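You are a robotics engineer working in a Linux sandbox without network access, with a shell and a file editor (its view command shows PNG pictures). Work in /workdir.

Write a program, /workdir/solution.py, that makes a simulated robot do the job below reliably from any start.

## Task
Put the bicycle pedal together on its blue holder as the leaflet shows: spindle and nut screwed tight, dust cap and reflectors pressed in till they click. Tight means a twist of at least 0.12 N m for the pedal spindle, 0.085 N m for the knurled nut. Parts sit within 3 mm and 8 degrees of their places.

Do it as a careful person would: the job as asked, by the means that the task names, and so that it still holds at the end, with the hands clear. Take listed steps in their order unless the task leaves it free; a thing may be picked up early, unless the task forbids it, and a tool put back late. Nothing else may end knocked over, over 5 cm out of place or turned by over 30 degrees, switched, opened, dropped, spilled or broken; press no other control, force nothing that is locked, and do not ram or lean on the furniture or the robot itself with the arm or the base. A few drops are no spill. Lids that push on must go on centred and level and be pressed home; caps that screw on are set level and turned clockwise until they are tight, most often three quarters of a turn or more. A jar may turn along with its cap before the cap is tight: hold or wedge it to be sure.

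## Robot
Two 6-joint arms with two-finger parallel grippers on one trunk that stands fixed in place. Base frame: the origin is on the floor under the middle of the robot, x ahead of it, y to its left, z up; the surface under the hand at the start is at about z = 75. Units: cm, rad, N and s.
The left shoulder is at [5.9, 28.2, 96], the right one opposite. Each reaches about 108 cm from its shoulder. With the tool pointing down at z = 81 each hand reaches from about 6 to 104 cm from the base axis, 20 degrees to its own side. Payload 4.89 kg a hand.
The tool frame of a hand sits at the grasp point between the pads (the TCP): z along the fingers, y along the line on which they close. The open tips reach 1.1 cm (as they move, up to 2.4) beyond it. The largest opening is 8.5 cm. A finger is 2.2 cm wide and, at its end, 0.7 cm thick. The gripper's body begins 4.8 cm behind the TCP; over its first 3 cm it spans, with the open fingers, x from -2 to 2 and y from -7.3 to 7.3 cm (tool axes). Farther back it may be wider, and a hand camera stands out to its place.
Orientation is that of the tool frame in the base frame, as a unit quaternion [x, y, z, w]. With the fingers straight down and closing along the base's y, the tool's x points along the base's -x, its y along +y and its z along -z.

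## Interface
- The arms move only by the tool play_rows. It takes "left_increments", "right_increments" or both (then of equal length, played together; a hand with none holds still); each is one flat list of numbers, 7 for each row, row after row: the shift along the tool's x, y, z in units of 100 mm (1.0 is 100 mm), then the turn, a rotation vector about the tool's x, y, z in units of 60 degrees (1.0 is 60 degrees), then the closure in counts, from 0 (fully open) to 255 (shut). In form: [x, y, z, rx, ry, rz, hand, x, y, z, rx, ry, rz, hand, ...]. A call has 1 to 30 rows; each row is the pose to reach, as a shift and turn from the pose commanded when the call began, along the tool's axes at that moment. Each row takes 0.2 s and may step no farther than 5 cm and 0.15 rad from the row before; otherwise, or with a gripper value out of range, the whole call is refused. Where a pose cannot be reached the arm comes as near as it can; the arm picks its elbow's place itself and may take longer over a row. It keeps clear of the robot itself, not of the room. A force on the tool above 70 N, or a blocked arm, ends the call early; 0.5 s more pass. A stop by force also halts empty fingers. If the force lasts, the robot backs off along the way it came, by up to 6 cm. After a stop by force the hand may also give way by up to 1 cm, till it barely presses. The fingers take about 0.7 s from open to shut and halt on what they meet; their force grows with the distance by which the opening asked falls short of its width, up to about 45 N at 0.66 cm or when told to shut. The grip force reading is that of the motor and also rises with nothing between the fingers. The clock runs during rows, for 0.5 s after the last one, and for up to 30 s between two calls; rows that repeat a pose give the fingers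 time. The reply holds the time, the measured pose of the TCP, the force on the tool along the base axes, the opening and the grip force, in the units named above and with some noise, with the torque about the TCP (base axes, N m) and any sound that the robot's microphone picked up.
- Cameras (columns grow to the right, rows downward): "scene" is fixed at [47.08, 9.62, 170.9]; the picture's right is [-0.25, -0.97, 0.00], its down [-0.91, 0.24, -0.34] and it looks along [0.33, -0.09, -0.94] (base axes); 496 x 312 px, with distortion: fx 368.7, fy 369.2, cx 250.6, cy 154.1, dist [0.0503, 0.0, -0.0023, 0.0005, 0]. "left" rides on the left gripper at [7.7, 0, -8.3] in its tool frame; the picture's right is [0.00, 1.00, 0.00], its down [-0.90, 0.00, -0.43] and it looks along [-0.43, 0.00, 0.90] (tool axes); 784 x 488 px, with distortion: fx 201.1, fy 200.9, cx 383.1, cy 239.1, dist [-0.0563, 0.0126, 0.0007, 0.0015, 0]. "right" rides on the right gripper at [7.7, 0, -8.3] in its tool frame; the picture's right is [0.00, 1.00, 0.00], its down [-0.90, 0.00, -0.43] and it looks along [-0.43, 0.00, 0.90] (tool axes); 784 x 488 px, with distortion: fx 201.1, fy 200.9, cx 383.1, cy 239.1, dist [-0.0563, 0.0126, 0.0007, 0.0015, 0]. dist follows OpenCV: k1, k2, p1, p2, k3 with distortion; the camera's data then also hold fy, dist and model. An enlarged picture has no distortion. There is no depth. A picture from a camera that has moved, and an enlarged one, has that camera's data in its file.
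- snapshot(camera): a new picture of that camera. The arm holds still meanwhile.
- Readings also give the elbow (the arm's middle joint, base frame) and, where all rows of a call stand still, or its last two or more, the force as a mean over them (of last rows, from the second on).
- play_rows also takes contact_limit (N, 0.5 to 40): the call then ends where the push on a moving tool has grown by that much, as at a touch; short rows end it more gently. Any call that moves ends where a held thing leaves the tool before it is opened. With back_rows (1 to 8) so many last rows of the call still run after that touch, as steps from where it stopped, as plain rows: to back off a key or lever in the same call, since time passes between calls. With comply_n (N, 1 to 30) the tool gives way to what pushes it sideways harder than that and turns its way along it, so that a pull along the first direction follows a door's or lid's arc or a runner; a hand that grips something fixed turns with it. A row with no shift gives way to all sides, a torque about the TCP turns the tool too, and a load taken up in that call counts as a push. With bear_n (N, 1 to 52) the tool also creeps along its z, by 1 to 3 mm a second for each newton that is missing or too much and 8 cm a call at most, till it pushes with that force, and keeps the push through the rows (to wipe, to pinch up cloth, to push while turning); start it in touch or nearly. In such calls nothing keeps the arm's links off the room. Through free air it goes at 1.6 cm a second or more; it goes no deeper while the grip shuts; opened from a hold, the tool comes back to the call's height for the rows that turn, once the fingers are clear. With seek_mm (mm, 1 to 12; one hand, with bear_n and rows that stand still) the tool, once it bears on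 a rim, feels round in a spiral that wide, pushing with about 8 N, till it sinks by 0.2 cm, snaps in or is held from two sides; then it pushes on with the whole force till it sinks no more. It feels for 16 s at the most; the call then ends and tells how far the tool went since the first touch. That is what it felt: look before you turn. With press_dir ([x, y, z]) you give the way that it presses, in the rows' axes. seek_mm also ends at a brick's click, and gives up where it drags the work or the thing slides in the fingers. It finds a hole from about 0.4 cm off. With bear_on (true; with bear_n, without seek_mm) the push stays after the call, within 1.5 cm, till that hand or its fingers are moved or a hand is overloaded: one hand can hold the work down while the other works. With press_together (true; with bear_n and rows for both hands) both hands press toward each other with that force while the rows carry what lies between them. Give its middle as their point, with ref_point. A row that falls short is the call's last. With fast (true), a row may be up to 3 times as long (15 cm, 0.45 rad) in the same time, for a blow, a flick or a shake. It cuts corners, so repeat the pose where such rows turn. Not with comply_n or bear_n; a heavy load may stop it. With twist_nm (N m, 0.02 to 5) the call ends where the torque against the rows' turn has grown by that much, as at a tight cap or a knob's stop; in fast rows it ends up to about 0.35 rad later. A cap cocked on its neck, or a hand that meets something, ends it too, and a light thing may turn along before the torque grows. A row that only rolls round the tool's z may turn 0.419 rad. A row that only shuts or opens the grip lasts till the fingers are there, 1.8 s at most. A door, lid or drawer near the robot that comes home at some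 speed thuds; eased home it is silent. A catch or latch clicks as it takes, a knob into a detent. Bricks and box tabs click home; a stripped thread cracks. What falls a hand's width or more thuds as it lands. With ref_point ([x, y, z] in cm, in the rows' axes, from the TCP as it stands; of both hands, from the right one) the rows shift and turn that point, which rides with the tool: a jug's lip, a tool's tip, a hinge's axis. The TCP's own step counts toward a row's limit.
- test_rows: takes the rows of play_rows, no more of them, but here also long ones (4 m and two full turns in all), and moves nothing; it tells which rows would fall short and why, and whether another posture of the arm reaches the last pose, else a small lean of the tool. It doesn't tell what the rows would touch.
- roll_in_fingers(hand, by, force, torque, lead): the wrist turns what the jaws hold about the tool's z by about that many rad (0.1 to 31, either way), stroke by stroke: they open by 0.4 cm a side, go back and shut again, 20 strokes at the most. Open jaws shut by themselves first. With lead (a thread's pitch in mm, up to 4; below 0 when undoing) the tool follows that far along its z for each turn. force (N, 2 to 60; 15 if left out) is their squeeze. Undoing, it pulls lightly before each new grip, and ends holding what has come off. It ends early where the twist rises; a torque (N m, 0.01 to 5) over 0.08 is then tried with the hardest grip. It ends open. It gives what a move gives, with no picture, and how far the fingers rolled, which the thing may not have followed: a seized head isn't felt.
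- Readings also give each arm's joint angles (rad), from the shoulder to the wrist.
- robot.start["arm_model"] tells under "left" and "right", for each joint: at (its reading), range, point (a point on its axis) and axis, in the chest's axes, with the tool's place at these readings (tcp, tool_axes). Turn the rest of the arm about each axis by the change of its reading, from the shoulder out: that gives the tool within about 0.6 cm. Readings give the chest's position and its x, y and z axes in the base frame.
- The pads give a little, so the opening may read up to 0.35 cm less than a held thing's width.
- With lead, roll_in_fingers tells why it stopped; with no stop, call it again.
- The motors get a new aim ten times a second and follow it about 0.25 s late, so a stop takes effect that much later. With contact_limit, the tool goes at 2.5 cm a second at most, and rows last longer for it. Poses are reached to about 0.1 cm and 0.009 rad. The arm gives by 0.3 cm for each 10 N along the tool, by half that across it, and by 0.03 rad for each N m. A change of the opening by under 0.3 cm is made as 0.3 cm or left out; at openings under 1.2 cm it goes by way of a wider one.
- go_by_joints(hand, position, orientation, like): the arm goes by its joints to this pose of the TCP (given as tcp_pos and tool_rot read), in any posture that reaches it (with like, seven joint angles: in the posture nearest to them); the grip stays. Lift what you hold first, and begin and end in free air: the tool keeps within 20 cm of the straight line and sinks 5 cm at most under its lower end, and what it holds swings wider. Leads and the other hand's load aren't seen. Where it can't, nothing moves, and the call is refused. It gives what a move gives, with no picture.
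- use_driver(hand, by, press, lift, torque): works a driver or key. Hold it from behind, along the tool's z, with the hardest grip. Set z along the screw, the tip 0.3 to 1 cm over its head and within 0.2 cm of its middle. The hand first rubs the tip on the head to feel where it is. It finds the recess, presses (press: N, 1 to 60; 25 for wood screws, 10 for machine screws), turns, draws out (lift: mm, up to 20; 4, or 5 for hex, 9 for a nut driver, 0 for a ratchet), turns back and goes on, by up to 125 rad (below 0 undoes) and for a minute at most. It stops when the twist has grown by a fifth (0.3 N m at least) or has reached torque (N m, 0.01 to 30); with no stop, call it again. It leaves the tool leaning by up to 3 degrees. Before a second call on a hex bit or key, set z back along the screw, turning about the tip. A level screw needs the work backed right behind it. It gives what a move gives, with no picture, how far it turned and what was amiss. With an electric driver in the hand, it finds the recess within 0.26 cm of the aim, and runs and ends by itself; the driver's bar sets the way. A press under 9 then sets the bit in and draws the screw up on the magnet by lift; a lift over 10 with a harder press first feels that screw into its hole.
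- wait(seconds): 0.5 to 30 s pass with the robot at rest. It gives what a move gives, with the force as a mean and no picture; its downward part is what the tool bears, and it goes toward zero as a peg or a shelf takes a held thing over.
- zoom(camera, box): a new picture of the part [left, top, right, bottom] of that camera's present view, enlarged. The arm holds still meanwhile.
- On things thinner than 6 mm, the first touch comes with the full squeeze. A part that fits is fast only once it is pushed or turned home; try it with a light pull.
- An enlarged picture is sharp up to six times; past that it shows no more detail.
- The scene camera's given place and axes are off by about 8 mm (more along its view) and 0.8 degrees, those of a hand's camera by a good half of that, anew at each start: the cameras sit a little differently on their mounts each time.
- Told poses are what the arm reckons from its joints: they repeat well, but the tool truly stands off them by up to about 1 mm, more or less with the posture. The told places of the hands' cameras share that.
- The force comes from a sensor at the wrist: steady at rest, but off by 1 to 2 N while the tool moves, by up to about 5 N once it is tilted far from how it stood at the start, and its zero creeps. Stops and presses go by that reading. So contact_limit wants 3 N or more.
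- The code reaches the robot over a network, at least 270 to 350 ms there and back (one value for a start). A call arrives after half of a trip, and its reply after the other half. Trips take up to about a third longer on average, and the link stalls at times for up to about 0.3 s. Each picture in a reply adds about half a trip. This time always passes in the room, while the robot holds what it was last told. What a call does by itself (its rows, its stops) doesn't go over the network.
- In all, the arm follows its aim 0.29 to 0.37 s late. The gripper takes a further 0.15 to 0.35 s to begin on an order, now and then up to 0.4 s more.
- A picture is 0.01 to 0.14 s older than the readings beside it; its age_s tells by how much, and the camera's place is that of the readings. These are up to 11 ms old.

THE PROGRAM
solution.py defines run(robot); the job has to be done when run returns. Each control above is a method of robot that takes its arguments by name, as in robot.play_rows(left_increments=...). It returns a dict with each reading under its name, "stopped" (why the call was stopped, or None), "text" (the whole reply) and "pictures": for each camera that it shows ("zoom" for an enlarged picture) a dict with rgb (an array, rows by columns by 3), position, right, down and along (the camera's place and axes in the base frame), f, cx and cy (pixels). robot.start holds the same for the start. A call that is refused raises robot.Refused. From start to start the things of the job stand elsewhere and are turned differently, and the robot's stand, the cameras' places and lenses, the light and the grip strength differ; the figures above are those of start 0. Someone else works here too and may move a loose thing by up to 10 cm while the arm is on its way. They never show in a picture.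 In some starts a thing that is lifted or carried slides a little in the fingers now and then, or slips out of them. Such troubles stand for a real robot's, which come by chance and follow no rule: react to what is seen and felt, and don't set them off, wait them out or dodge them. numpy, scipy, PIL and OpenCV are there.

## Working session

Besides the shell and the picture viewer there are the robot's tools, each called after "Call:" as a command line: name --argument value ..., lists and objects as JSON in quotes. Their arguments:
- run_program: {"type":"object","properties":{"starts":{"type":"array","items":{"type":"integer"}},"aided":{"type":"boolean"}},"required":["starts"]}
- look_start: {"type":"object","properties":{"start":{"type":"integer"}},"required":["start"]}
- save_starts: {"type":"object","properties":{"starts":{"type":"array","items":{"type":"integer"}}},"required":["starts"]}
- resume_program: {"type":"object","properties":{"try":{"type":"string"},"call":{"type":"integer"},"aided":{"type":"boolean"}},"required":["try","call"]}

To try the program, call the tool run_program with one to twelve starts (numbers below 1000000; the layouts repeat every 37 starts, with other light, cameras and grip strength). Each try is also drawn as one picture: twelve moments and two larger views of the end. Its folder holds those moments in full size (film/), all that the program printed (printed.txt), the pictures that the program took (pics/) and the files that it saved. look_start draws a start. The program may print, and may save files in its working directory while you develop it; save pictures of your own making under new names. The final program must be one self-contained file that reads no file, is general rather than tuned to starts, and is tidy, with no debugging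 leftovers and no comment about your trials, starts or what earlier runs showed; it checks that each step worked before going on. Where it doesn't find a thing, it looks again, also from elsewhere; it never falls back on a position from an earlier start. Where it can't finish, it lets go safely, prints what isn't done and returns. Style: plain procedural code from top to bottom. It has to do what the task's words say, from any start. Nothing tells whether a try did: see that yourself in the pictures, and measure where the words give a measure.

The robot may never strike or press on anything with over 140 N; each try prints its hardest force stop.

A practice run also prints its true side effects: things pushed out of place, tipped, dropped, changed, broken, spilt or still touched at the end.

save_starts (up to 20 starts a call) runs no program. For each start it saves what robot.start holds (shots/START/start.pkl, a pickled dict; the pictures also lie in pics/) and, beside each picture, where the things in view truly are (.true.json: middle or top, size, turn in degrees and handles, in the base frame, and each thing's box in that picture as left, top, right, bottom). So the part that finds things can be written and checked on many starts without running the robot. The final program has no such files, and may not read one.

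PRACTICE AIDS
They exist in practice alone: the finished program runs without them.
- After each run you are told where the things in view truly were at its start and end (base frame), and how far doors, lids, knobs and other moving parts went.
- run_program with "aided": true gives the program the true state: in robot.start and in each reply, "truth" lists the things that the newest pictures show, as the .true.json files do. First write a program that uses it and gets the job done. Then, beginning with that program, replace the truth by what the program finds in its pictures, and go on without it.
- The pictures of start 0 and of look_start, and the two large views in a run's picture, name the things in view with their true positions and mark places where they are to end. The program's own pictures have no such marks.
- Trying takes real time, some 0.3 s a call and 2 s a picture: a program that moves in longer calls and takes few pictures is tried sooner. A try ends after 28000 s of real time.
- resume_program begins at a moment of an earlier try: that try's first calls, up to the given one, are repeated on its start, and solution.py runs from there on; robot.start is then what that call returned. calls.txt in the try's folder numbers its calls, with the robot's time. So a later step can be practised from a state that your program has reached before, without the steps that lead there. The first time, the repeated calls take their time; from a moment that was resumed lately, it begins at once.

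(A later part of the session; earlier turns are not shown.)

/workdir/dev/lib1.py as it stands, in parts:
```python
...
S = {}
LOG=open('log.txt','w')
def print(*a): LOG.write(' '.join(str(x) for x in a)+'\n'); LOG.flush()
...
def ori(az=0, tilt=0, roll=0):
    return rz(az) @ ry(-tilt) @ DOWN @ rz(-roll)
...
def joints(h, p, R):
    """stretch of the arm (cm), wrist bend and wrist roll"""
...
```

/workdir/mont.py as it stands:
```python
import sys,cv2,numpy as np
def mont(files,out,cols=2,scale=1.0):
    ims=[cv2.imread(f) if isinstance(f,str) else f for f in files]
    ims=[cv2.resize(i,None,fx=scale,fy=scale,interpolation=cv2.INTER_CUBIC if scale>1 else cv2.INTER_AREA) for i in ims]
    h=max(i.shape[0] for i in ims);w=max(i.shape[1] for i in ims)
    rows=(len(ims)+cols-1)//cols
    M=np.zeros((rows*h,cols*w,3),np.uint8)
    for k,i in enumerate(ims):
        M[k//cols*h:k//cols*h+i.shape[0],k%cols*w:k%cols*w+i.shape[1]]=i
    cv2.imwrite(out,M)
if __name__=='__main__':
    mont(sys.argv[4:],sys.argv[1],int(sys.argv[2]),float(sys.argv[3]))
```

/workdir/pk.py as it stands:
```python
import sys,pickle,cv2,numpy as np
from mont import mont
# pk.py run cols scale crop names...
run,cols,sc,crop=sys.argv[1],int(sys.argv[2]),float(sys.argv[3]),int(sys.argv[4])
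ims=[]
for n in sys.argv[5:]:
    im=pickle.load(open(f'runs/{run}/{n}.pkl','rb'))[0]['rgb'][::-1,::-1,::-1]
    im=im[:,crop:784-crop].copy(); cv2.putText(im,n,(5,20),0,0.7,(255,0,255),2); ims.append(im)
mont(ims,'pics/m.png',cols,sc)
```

```bash
cd /workdir; cut -c1-290 runs/019_start0/log.txt; python3 pk.py 019_start0 4 0.8 150 r0b r0c r0d r0f r1a r1b r1d r1f
```

```text
#3 t=737.4 down p=[83.58 -0.33 91.73] az=0.2 tilt=15.1 side=-0.0 F=[0.3 0.8 0.8] M=[-0.13  0.1  -0.01] w=0.6 g=43.4 []
   part [84.048 -0.329 89.992]
   truth [('pedal body', [84.1, 4.1, 84.5], 91.0, 0, [81.5, 87.6]), ('pedal reflector', [84.2, -0.4, 88.1], -90.0, 1, [85.6, 90.6]), ('pedal reflector', [92.5, -26.0, 79.1], -90.0, 0, [76.6, 81.6])]
#6 t=739.7 wig [1, 0, 0] p=[83.82 -0.29 91.78] az=0.2 tilt=15.1 side=-0.0 F=[-0.4  0.2  0.2] M=[-0.12 -0.03  0.  ] w=0.6 g=43.2 []
   truth [('pedal body', [84.1, 4.1, 84.5], 93.0, 0, [81.5, 87.6]), ('pedal reflector', [84.4, -0.4, 88.1], -90.0, 1, [85.6, 90.7]), ('pedal reflector', [92.5, -26.0, 79.1], -90.0, 0, [76.6, 81.6])]
#9 t=742.6 wig [-1, 0, 0] p=[83.37 -0.37 91.62] az=0.2 tilt=15.1 side=0.1 F=[ 0.1  1.2 -0.9] M=[-0.03 -0.05  0.  ] w=0.6 g=43.1 []
   truth [('pedal body', [84.1, 4.1, 84.5], 89.0, 0, [81.5, 87.6]), ('pedal reflector', [84.0, -0.4, 88.0], -90.0, 1, [85.5, 90.5]), ('pedal reflector', [92.5, -26.0, 79.1], -90.0, 0, [76.6, 81.6])]
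#12 t=745.6 wig [0, 1, 0] p=[83.6  -0.16 91.8 ] az=0.1 tilt=15.1 side=-0.2 F=[-0.7 -2.4  0.3] M=[-0.25  0.   -0.02] w=0.6 g=43.4 []
   truth [('pedal body', [84.1, 4.1, 84.5], 90.0, 0, [81.5, 87.6]), ('pedal reflector', [84.2, -0.3, 88.2], -90.0, 0, [85.7, 90.7]), ('pedal reflector', [92.5, -26.0, 79.1], -90.0, 0, [76.6, 81.6])]
#15 t=748.5 wig [0, -1, 0] p=[83.52 -0.37 91.7 ] az=0.2 tilt=15.1 side=0.3 F=[0.7 3.  0.5] M=[0.06 0.03 0.  ] w=0.6 g=43.1 []
   truth [('pedal body', [84.1, 4.1, 84.5], 90.0, 0, [81.5, 87.6]), ('pedal reflector', [84.1, -0.4, 88.1], -90.0, 1, [85.6, 90.6]), ('pedal reflector', [92.5, -26.0, 79.1], -90.0, 0, [76.6, 81.6])]
#18 t=753.0 down p=[83.61 -0.38 89.9 ] az=0.2 tilt=15.1 side=0.1 F=[-0.3  1.2  1.3] M=[-0.01  0.05  0.04] w=0.6 g=43.3 ['stopped in row 9 (right hand): the force on the tool changed by as much as ']
   part [84.078 -0.375 88.162]
   truth [('pedal body', [84.1, 4.1, 84.5], 90.0, 0, [81.5, 87.6]), ('pedal reflector', [84.2, -0.4, 86.3], -90.0, 0, [83.8, 88.8]), ('pedal reflector', [92.5, -26.0, 79.1], -90.0, 0, [76.6, 81.6])]
#21 t=756.2 open p=[83.57 -0.46 89.9 ] az=0.2 tilt=15.1 side=-0.0 F=[-0.1  0.4  0.4] M=[-0.14  0.02  0.01] w=1.4 g=0.1 []
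   truth [('pedal body', [84.1, 4.1, 84.5], 90.0, 0, [81.5, 87.6]), ('pedal reflector', [84.1, -0.4, 84.9], -90.0, 0, [82.4, 87.4]), ('pedal reflector', [92.5, -26.0, 79.1], -90.0, 0, [76.6, 81.6])]
#26 t=762.5 down p=[84.4  -0.29 89.99] az=0.2 tilt=15.1 side=-0.0 F=[-0.3  0.2  2.1] M=[-0.11  0.02  0.01] w=0.0 g=35.0 ['stopped in row 6 (right hand): the force on the tool changed by as much as ']
   truth [('pedal body', [84.1, 4.1, 84.5], 90.0, 0, [81.5, 87.6]), ('pedal reflector', [84.2, -0.4, 84.9], -90.0, 0, [82.4, 87.4]), ('pedal reflector', [92.5, -26.0, 79.1], -90.0, 0, [76.6, 81.6])]
#28 t=765.6 press 10 p=[84.44 -0.25 89.88] az=0.2 tilt=15.3 side=0.1 F=[-0.6 -0.3  9.9] M=[-0.15  0.11  0.01] w=0.0 g=35.1 []
   truth [('pedal body', [84.1, 4.1, 84.5], 91.0, 1, [81.4, 87.7]), ('pedal reflector', [84.2, -0.4, 84.8], -90.0, 0, [82.3, 87.4]), ('pedal reflector', [92.5, -26.0, 79.1], -90.0, 0, [76.6, 81.6])]
#30 t=768.7 press 20 p=[84.47 -0.25 89.74] az=0.3 tilt=15.5 side=0.2 F=[-0.9 -1.3 19.8] M=[-0.18  0.15  0.04] w=0.0 g=34.8 ['heard: snap']
   truth [('pedal body', [84.1, 4.1, 84.5], 91.0, 1, [81.4, 87.7]), ('pedal reflector', [84.2, -0.3, 84.7], -89.0, 1, [82.2, 87.2]), ('pedal reflector', [92.5, -26.0, 79.1], -90.0, 0, [76.6, 81.6])]
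#32 t=771.9 press 30 p=[84.49 -0.27 89.7 ] az=0.3 tilt=15.9 side=0.2 F=[-1.5 -2.9 30.7] M=[-0.14  0.25  0.09] w=0.0 g=34.6 []
   truth [('pedal body', [84.1, 4.1, 84.6], 92.0, 2, [81.4, 87.8]), ('pedal reflector', [84.3, -0.3, 84.7], -89.0, 1, [82.2, 87.2]), ('pedal reflector', [92.5, -26.0, 79.1], -90.0, 0, [76.6, 81.6])]
#34 t=775.0 press 40 p=[84.49 -0.29 89.69] az=0.3 tilt=16.0 side=0.2 F=[-3.3 -3.9 40.3] M=[-0.13  0.25  0.09] w=0.0 g=35.2 []
   truth [('pedal body', [84.1, 4.1, 84.6], 92.0, 2, [81.3, 87.8]), ('pedal reflector', [84.3, -0.3, 84.7], -88.0, 2, [82.2, 87.2]), ('pedal reflector', [92.5, -26.0, 79.1], -90.0, 0, [76.6, 81.6])]
   truth [('pedal body', [84.1, 4.1, 84.6], 92.0, 1, [81.4, 87.7]), ('pedal reflector', [84.2, -0.3, 84.8], -89.0, 1, [82.3, 87.3]), ('pedal reflector', [92.5, -26.0, 79.1], -90.0, 0, [76.6, 81.6])]
#44 t=787.0 at refl p=[ 91.5  -25.96  82.55] az=-0.0 tilt=30.1 side=0.0 F=[ 0.3 -0.2  0.4] M=[-0.06  0.08  0.05] w=1.81 g=0.2 []
#46 t=789.4 grip p=[ 91.5  -25.95  82.54] az=-0.0 tilt=30.1 side=0.0 F=[ 0.2 -0.2  0.1] M=[-0.07  0.04  0.03] w=0.6 g=44.2 []
#48 t=791.9 lift p=[ 91.6  -26.    95.07] az=-0.1 tilt=29.5 side=0.1 F=[ 0.2  0.  -0.6] M=[-0.09 -0.01  0.  ] w=0.6 g=43.1 []
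#49 t=794.7 over p=[83.46  8.34 95.47] az=-0.6 tilt=31.5 side=-0.9 F=[ 7.6 -8.2  9. ] M=[-0.51 -0.43 -0.03] w=0.69 g=44.2 []
#50 t=796.0 over p=[82.81  8.99 93.58] az=0.4 tilt=28.9 side=0.7 F=[ 0.4 -0.1 -0.3] M=[-0.1   0.04  0.03] w=0.6 g=42.9 []
#53 t=799.5 down p=[82.8   8.93 91.62] az=0.4 tilt=28.9 side=0.7 F=[ 0.3 -0.5  0.3] M=[-0.04  0.08  0.06] w=0.6 g=43.1 []
   part [83.668  8.956 90.044]
   truth [('pedal body', [84.1, 4.0, 84.6], -138.0, 1, [81.5, 87.7]), ('pedal reflector', [87.4, 6.9, 84.8], 41.0, 1, [82.3, 87.3]), ('pedal reflector', [84.2, 8.9, 88.3], -90.0, 9, [85.7, 90.9])]
#56 t=804.4 down p=[82.8   8.93 87.6 ] az=0.4 tilt=28.9 side=0.7 F=[-0.2  0.   0. ] M=[-0.1   0.01  0.01] w=0.6 g=42.9 []
   part [83.668  8.956 86.024]
   truth [('pedal body', [84.1, 4.0, 84.6], -138.0, 1, [81.5, 87.7]), ('pedal reflector', [87.4, 6.9, 84.8], 41.0, 1, [82.3, 87.3]), ('pedal reflector', [84.2, 8.9, 84.2], -90.0, 9, [81.7, 86.8])]
#59 t=807.1 open p=[82.8   8.93 87.6 ] az=0.4 tilt=28.9 side=0.7 F=[-0.4 -0.1  0.2] M=[-0.09 -0.01  0.02] w=1.4 g=0.0 []
   truth [('pedal body', [84.1, 4.0, 84.6], -138.0, 1, [81.5, 87.7]), ('pedal reflector', [87.4, 6.9, 84.8], 41.0, 1, [82.3, 87.3]), ('pedal reflector', [93.0, 9.1, 77.0], -88.0, 90, [76.2, 77.8])]
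#64 t=813.6 down p=[83.77  8.57 89.17] az=0.4 tilt=28.8 side=0.7 F=[ 0.  -0.1  0.3] M=[-0.08  0.05  0.03] w=0.0 g=35.8 []
   truth [('pedal body', [84.1, 4.0, 84.6], -138.0, 1, [81.5, 87.7]), ('pedal reflector', [87.4, 6.9, 84.8], 41.0, 1, [82.3, 87.3]), ('pedal reflector', [93.0, 9.1, 77.0], -88.0, 90, [76.2, 77.8])]
#66 t=816.7 press 10 p=[83.73  8.63 86.16] az=0.4 tilt=29.0 side=0.4 F=[0.2 2.4 5.8] M=[-0.37  0.09  0.01] w=0.0 g=36.0 []
   truth [('pedal body', [84.1, 3.9, 84.6], -138.0, 0, [81.5, 87.6]), ('pedal reflector', [87.4, 6.9, 84.8], 41.0, 0, [82.3, 87.3]), ('pedal reflector', [93.0, 9.1, 77.0], -88.0, 90, [76.2, 77.8])]
#68 t=819.9 press 20 p=[83.59  8.71 83.37] az=0.1 tilt=29.2 side=0.2 F=[-3.5  3.   3.3] M=[-0.3  -0.03 -0.15] w=0.0 g=35.7 []
   truth [('pedal body', [84.1, 3.9, 84.5], -136.0, 0, [81.5, 87.6]), ('pedal reflector', [87.3, 7.0, 84.8], 43.0, 0, [82.3, 87.3]), ('pedal reflector', [93.0, 9.1, 77.0], -88.0, 90, [76.2, 77.8])]
#70 t=823.0 press 30 p=[83.56  8.68 80.8 ] az=0.0 tilt=29.6 side=0.6 F=[-8.4 -0.1 27.6] M=[-0.37  0.22 -0.17] w=0.0 g=34.7 []
   truth [('pedal body', [84.1, 3.9, 84.5], -133.0, 0, [81.5, 87.6]), ('pedal reflector', [87.2, 7.2, 84.8], 47.0, 0, [82.3, 87.3]), ('pedal reflector', [93.1, 9.1, 77.0], -88.0, 90, [76.2, 77.8])]
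#72 t=826.1 press 40 p=[83.56  8.68 80.8 ] az=0.1 tilt=29.8 side=0.8 F=[-11.   -2.6  39.7] M=[-0.33  0.29 -0.14] w=0.0 g=34.9 []
   truth [('pedal body', [84.1, 4.0, 84.5], -133.0, 0, [81.5, 87.6]), ('pedal reflector', [87.2, 7.2, 84.8], 47.0, 0, [82.3, 87.3]), ('pedal reflector', [93.1, 9.1, 77.0], -88.0, 90, [76.2, 77.8])]
   truth [('pedal body', [84.1, 4.0, 84.6], -140.0, 1, [81.5, 87.7]), ('pedal reflector', [87.5, 6.8, 84.8], 39.0, 1, [82.3, 87.3]), ('pedal reflector', [93.1, 9.1, 77.0], -88.0, 90, [76.2, 77.8])]
```

View /workdir/pics/m.png

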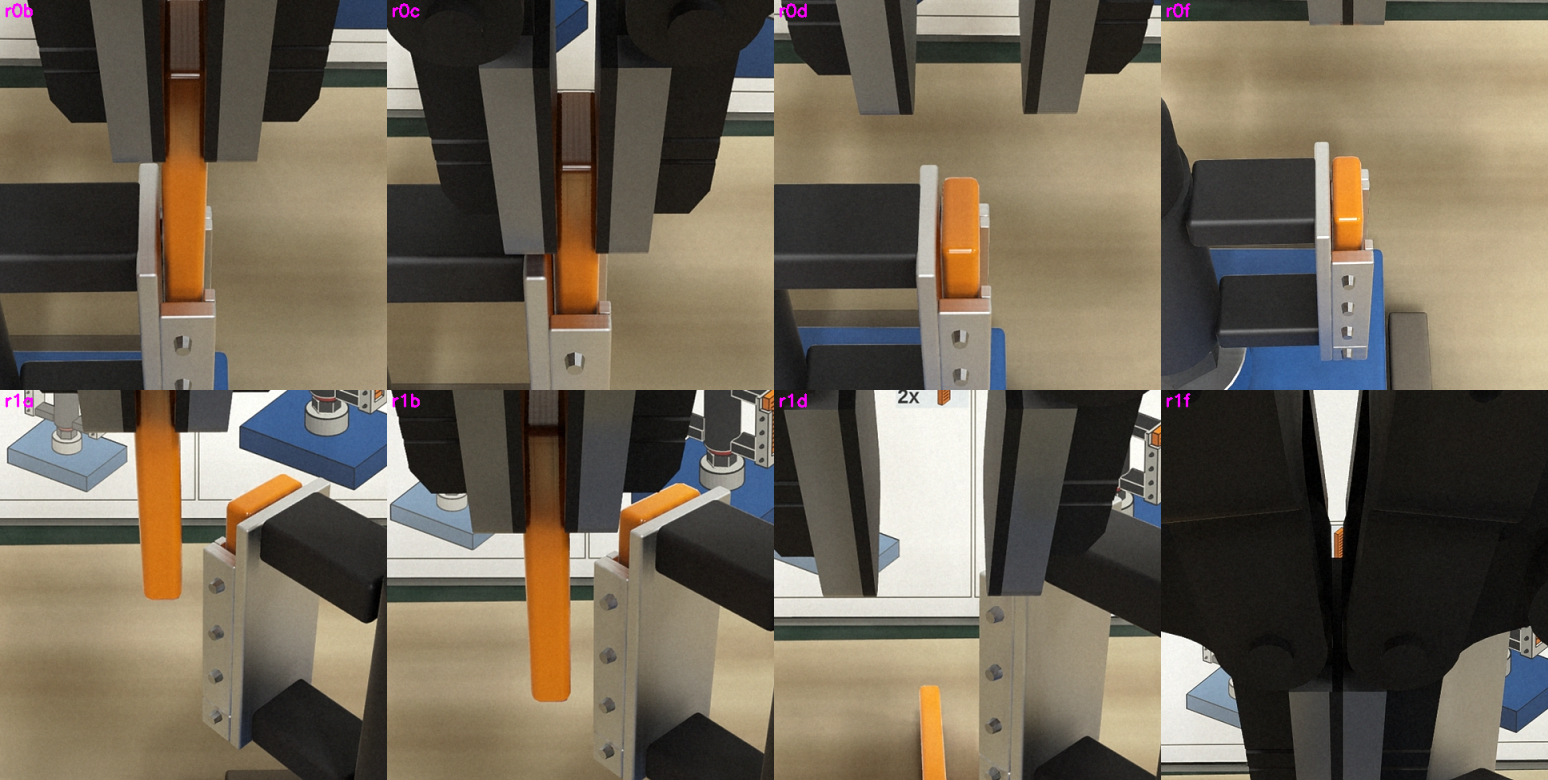

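```bash
cd /workdir/dev; python3 ba.py 2>&1 | grep cam; python3 - <<'EOF'
import numpy as np
exec(open('lib1.py').read().replace("LOG=open('log.txt','w')","import sys;LOG=sys.stdout"))
print(joints('right',[83.53,3.54,92.27],ori(25,0)), joints('right',[83.63,3.7,92.13],ori(25,0)),joints('right',[83.84,3.84,91.5],ori(25,1)))
import pickle
st=pickle.load(open('../shots/0/start.pkl','rb'))
print(st.keys()); print(st['arm_model']['left'])
for H in [(84,4),(84,9),(84,-1),(84,-6),(89,9),(89,4),(89,-1),(89,-6)]:
    print(H,[[round(joints(h,[*H,z],ori(0,0))[0],1) for z in (84,88,91,94)] for h in ('left','right')])
EOF
grep -h -o "leaflet middle \[[^]]*\], turned [-0-9.]*" ../runs/*/printed.txt | sort | uniq -c; grep -l leaflet ../shots/*/pics/*.true.json | head
```

```text
0 left cam [ 0.232 -0.377 -0.293] [-0.307 -0.121 -0.082] boss [-0.056  0.092  0.035  1.697] ring [-0.043  0.075  0.096  0.986] rms 0.009
0 right cam [0.018 0.444 0.333] [-0.405 -0.245  0.16 ] boss [-0.099  0.032  0.083  1.695] ring [-0.053  0.047  0.081  0.791] rms 0.0119
6 left cam [-0.194 -0.141  1.168] [0.263 0.412 0.71 ] boss [ 0.092 -0.026  0.043  1.702] ring [ 0.098 -0.027  0.092  0.986] rms 0.0098
6 right cam [-0.487 -0.464 -0.278] [0.325 0.173 0.078] boss [0.068 0.108 0.071 1.71 ] ring [0.063 0.107 0.103 0.795] rms 0.0103
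16 left cam [ 0.14   0.421 -0.487] [-0.054  0.339 -0.142] boss [-0.064  0.065 -0.1    1.703] ring [-0.026  0.084 -0.021  0.989] rms 0.0132
16 right cam [0.299 0.157 0.427] [-0.092  0.236  0.089] boss [ 0.091 -0.018 -0.018  1.714] ring [ 0.041 -0.031  0.095  0.794] rms 0.0077
18 left cam [ 0.185 -0.162 -0.809] [-0.341 -0.572  0.027] boss [0.077 0.119 0.074 1.705] ring [0.069 0.136 0.084 0.984] rms 0.0098
18 right cam [0.275 0.386 0.194] [-0.108  0.186  0.014] boss [ 0.016  0.023 -0.04   1.708] ring [-0.027 -0.018  0.069  0.792] rms 0.0098
(np.float64(81.52316181148137), np.float64(1.5707963267948966), np.float64(-0.0548258829537575)) (np.float64(81.65197191765799), np.float64(1.5707963267948966), np.float64(-0.05357672884668462)) (np.float64(81.29070690199302), np.float64(1.5698673806636896), np.float64(-0.0532444577166867))
dict_keys(['stopped', 'text', 'time_s', 'left_tcp_pos', 'left_tool_rot', 'left_force', 'left_moment', 'left_grip_width', 'left_grasp_force', 'left_joint angles', 'left_elbow', 'right_tcp_pos', 'right_tool_rot', 'right_force', 'right_moment', 'right_grip_width', 'right_grasp_force', 'right_joint angles', 'right_elbow', 'chest position', 'chest axes', 'pictures', 'arm_model'])
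{'at': [0.0103, 0.0843, 0.0, 1.67272, 1.75563, 1.57062, 0.01082], 'range': [[-2.96706, 2.96706], [-1.65806, 1.95477], [0.0, 0.0], [0.03491, 2.86234], [-1.15192, 4.76475], [-2.96706, 2.96706], [-3.05433, 3.05433]], 'point': [[6.0, 42.0, 0.0], [5.86, 28.2, 0.0], [5.86, 28.2, 0.0], [9.57, 41.26, 42.35], [48.09, 40.86, 35.09], [47.96, 28.16, 35.09], [57.95, 28.06, 25.08]], 'axis': [[0.0, 0.0, -1.0], [0.0104, 0.9999, 0.0], [0.0, 0.0, 0.0], [0.0104, 0.9999, 0.0], [-0.0104, -0.9999, 0.0], [0.9999, -0.0104, -0.0014], [0.0014, 0.0001, 1.0]], 'slides': [False, False, False, False, False, False, False], 'tcp': [57.93, 28.06, 10.87], 'tool_axes': [[-1.0, -0.0005, 0.0014], [-0.0005, 1.0, -0.0001], [-0.0014, -0.0001, -1.0]]}
(84, 4) [[np.float64(76.7), np.float64(77.4), np.float64(78.1), np.float64(78.9)], [np.float64(80.5), np.float64(81.2), np.float64(81.8), np.float64(82.6)]]
(84, 9) [[np.float64(74.6), np.float64(75.4), np.float64(76.1), np.float64(76.9)], [np.float64(83.1), np.float64(83.8), np.float64(84.4), np.float64(85.2)]]
(84, -1) [[np.float64(79.0), np.float64(79.7), np.float64(80.4), np.float64(81.1)], [np.float64(78.1), np.float64(78.8), np.float64(79.4), np.float64(80.2)]]
(84, -6) [[np.float64(81.5), np.float64(82.2), np.float64(82.9), np.float64(83.6)], [np.float64(75.8), np.float64(76.6), np.float64(77.3), np.float64(78.1)]]
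(89, 9) [[np.float64(79.3), np.float64(80.0), np.float64(80.6), np.float64(81.4)], [np.float64(87.3), np.float64(88.0), np.float64(88.6), np.float64(89.3)]]
(89, 4) [[np.float64(81.2), np.float64(81.9), np.float64(82.6), np.float64(83.3)], [np.float64(84.8), np.float64(85.5), np.float64(86.1), np.float64(86.8)]]
(89, -1) [[np.float64(83.4), np.float64(84.1), np.float64(84.7), np.float64(85.4)], [np.float64(82.5), np.float64(83.2), np.float64(83.8), np.float64(84.6)]]
(89, -6) [[np.float64(85.8), np.float64(86.5), np.float64(87.1), np.float64(87.8)], [np.float64(80.4), np.float64(81.1), np.float64(81.8), np.float64(82.5)]]
```

```bash
cd /workdir/dev; cat > geo.py <<'EOF'
import numpy as np, cv2, pickle
from scipy.spatial.transform import Rotation as Rot
np.set_printoptions(precision=3, suppress=True, linewidth=200)
def tube(z0,z1,r,ri=0,col='steel'): return ('tube',z0,z1,r,ri,col)
def box(x0,x1,y0,y1,z0,z1,col='steel'): return ('prism',z0,z1,np.array([[x0,y0],[x1,y0],[x1,y1],[x0,y1]],float),0,col)
def hexa(z0,z1,af,col): a=np.radians(np.arange(30,390,60)); return ('prism',z0,z1,af/np.sqrt(3)*np.c_[np.cos(a),np.sin(a)],0,col)
def inside(shape,P,m=0.0):
    hit=np.zeros(P.shape[:-1],bool); r=np.hypot(P[...,0],P[...,1])
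    for kind,z0,z1,a,b,col in shape:
        k=(P[...,2]>z0+m)&(P[...,2]<z1-m)
        if kind=='tube': k&=(r<a-m)&((r>b+m)|(b==0))
        else:
            for u,v in zip(a,np.roll(a,-1,0)):
                t=(v-u)/np.linalg.norm(v-u); k&=(P[...,1]-u[1])*t[0]-(P[...,0]-u[0])*t[1]>m
        hit|=k
    return hit
def edges(shape,eye,ds=0.08):
    P=[];T=[];K=[]
    def line(a,b,k):
        a=np.array(a,float);b=np.array(b,float); L=np.linalg.norm(b-a); n=max(1,int(L/ds))
        P.append(a+np.outer((np.arange(n)+.5)/n,b-a)); T.append(np.tile((b-a)/L,(n,1))); K.append(np.full(n,k))
    for k,(kind,z0,z1,a,b,col) in enumerate(shape):
        if kind=='tube':
            for r in (a,b):
                if r==0: continue
                t=np.linspace(0,2*np.pi,int(2*np.pi*r/ds),endpoint=False)
                for z in (z0,z1):
                    P.append(np.c_[r*np.cos(t),r*np.sin(t),0*t+z]); T.append(np.c_[-np.sin(t),np.cos(t),0*t]); K.append(np.full(len(t),k))
            d=np.hypot(*eye[:2])
            if d>a:
                for s in (-1,1):
                    t=np.arctan2(eye[1],eye[0])+s*np.arccos(a/d); x,y=a*np.cos(t),a*np.sin(t); line([x,y,z0],[x,y,z1],k)
        else:
            for u,v in zip(a,np.roll(a,-1,0)):
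                line([*u,z0],[*u,z1],k); line([*u,z0],[*v,z0],k); line([*u,z1],[*v,z1],k)
    return np.vstack(P),np.vstack(T),np.concatenate(K)
STEPS=np.r_[np.arange(0.04,1,0.05),np.arange(1,12,0.15)]
def hidden(shape,P,eye):
    d=eye-P; d/=np.linalg.norm(d,axis=1)[:,None]
    return inside(shape,P[:,None]+STEPS[None,:,None]*d[:,None],0.005).any(1)
def camera(pic,cal):
    C=np.array([pic['right'],pic['down'],pic['along']]).T
    return np.array(pic['position'])+C@cal[:3], C@Rot.from_rotvec(cal[3:6]).as_matrix()
def project(pic,cal,X):
    c,C=camera(pic,cal); q=(X-c)@C
    return pic['f']*q[...,:2]/q[...,2:]+[pic['cx'],pic['cy']]
def rz(a): return Rot.from_euler('z', a, degrees=True).as_matrix()
def draw(pic,cal,items,sc=2):
    im=cv2.resize((255*(pic['rgb'][...,::-1]/255.)**0.7).astype(np.uint8),None,fx=sc,fy=sc,interpolation=cv2.INTER_CUBIC)
    for shape,p,Q in items:
        eye=(camera(pic,cal)[0]-p)@Q
        P,T,K=edges(shape,eye); P=P[~hidden(shape,P,eye)]
        for u,v in project(pic,cal,P@Q.T+p): cv2.circle(im,(int(round((u+.5)*sc-.5)),int(round((v+.5)*sc-.5))),1,(255,0,255),-1)
    return im[::-1,::-1].copy()
def body(pl0=3.8,pl1=4.1,pw=1.25,pz0=0.3,pz1=5.75,rz1=4.75,rx=4.95,bw=0.9,b0=0.6,b1=1.5,b2=4.6,b3=5.5,ry=0.88,lip=0.55,lx=4.78):
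    s=[tube(0,6.1,1.4,0.95,'black')]
    for k in (-1,1):
        def bx(x0,x1,*a): return box(*sorted((k*x0,k*x1)),*a)
        s+=[bx(1.2,pl0,-bw,bw,b0,b1,'black'),bx(1.2,pl0,-bw,bw,b2,b3,'black'),bx(pl0,pl1,-pw,pw,pz0,pz1),bx(pl1,rx,ry,pw,pz0,rz1),bx(pl1,rx,-pw,-ry,pz0,rz1),bx(lx,rx,lip,ry,pz0,rz1),bx(lx,rx,-ry,-lip,pz0,rz1),bx(pl1,rx,-ry,ry,pz0,0.8)]
    return s
CAL0={'left':np.r_[0.232,-0.377,-0.293,np.radians([-0.307,-0.121,-0.082])],'right':np.r_[0.018,0.444,0.333,np.radians([-0.405,-0.245,0.16])]}
OFF0={'left':np.array([-0.05,0.085,0.05]),'right':np.array([-0.09,0.035,0.08])}
EOF
cat > m1.py <<'EOF'
from geo import *
import sys; sys.path.append('..')
from mont import mont
ims=[]
for f,h,p,yaw in [('019_start0/r0f','right',[84.1,4.1,81.5],92),('014_start0/body3','left',[84.13,4.1,81.5],91),('019_start0/r1a','right',[84.1,4.0,81.5],-138),('018_start0/refl4','right',[84.1,4.1,81.5],91)]:
    pic=pickle.load(open(f'../runs/{f}.pkl','rb'))[0]
    ims.append(draw(pic,CAL0[h],[(body(),p+OFF0[h],rz(yaw))])[:,300:-300])
mont(ims,'../pics/m.png',2,0.9)
EOF
python3 m1.py
```

```text
(no output)
```

View /workdir/pics/m.png

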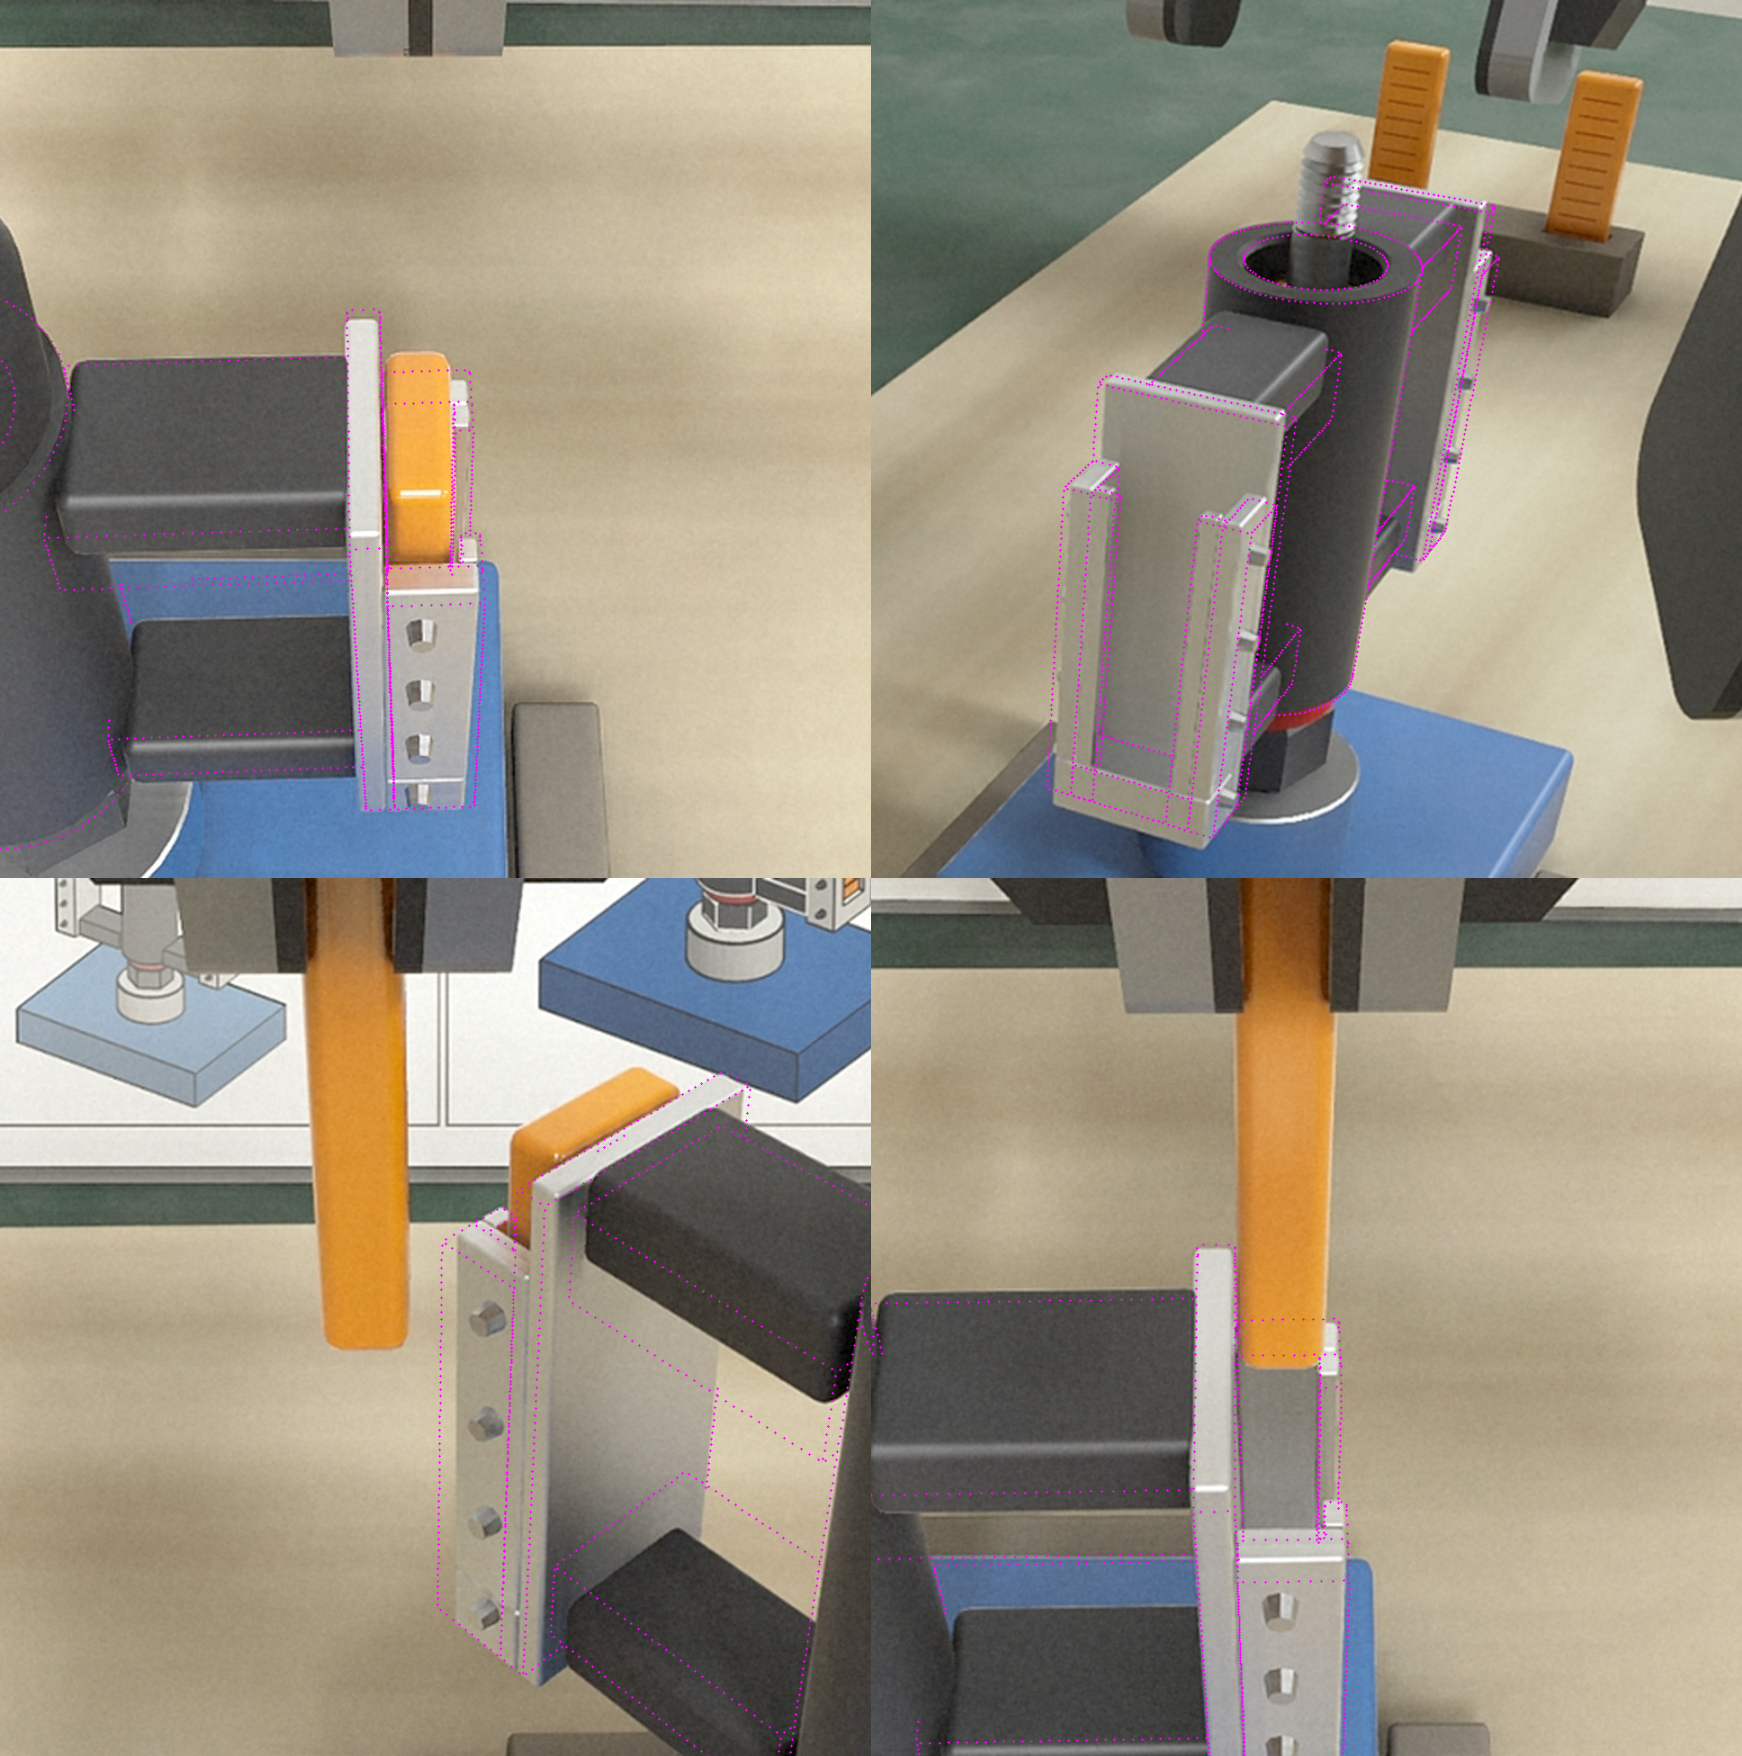

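```bash
cd /workdir; python3 mont.py pics/m.png 4 0.8 $(for i in $(seq 0 19); do echo shots/$i/pics/000_scene.png; done)
```

```text
(no output)
```

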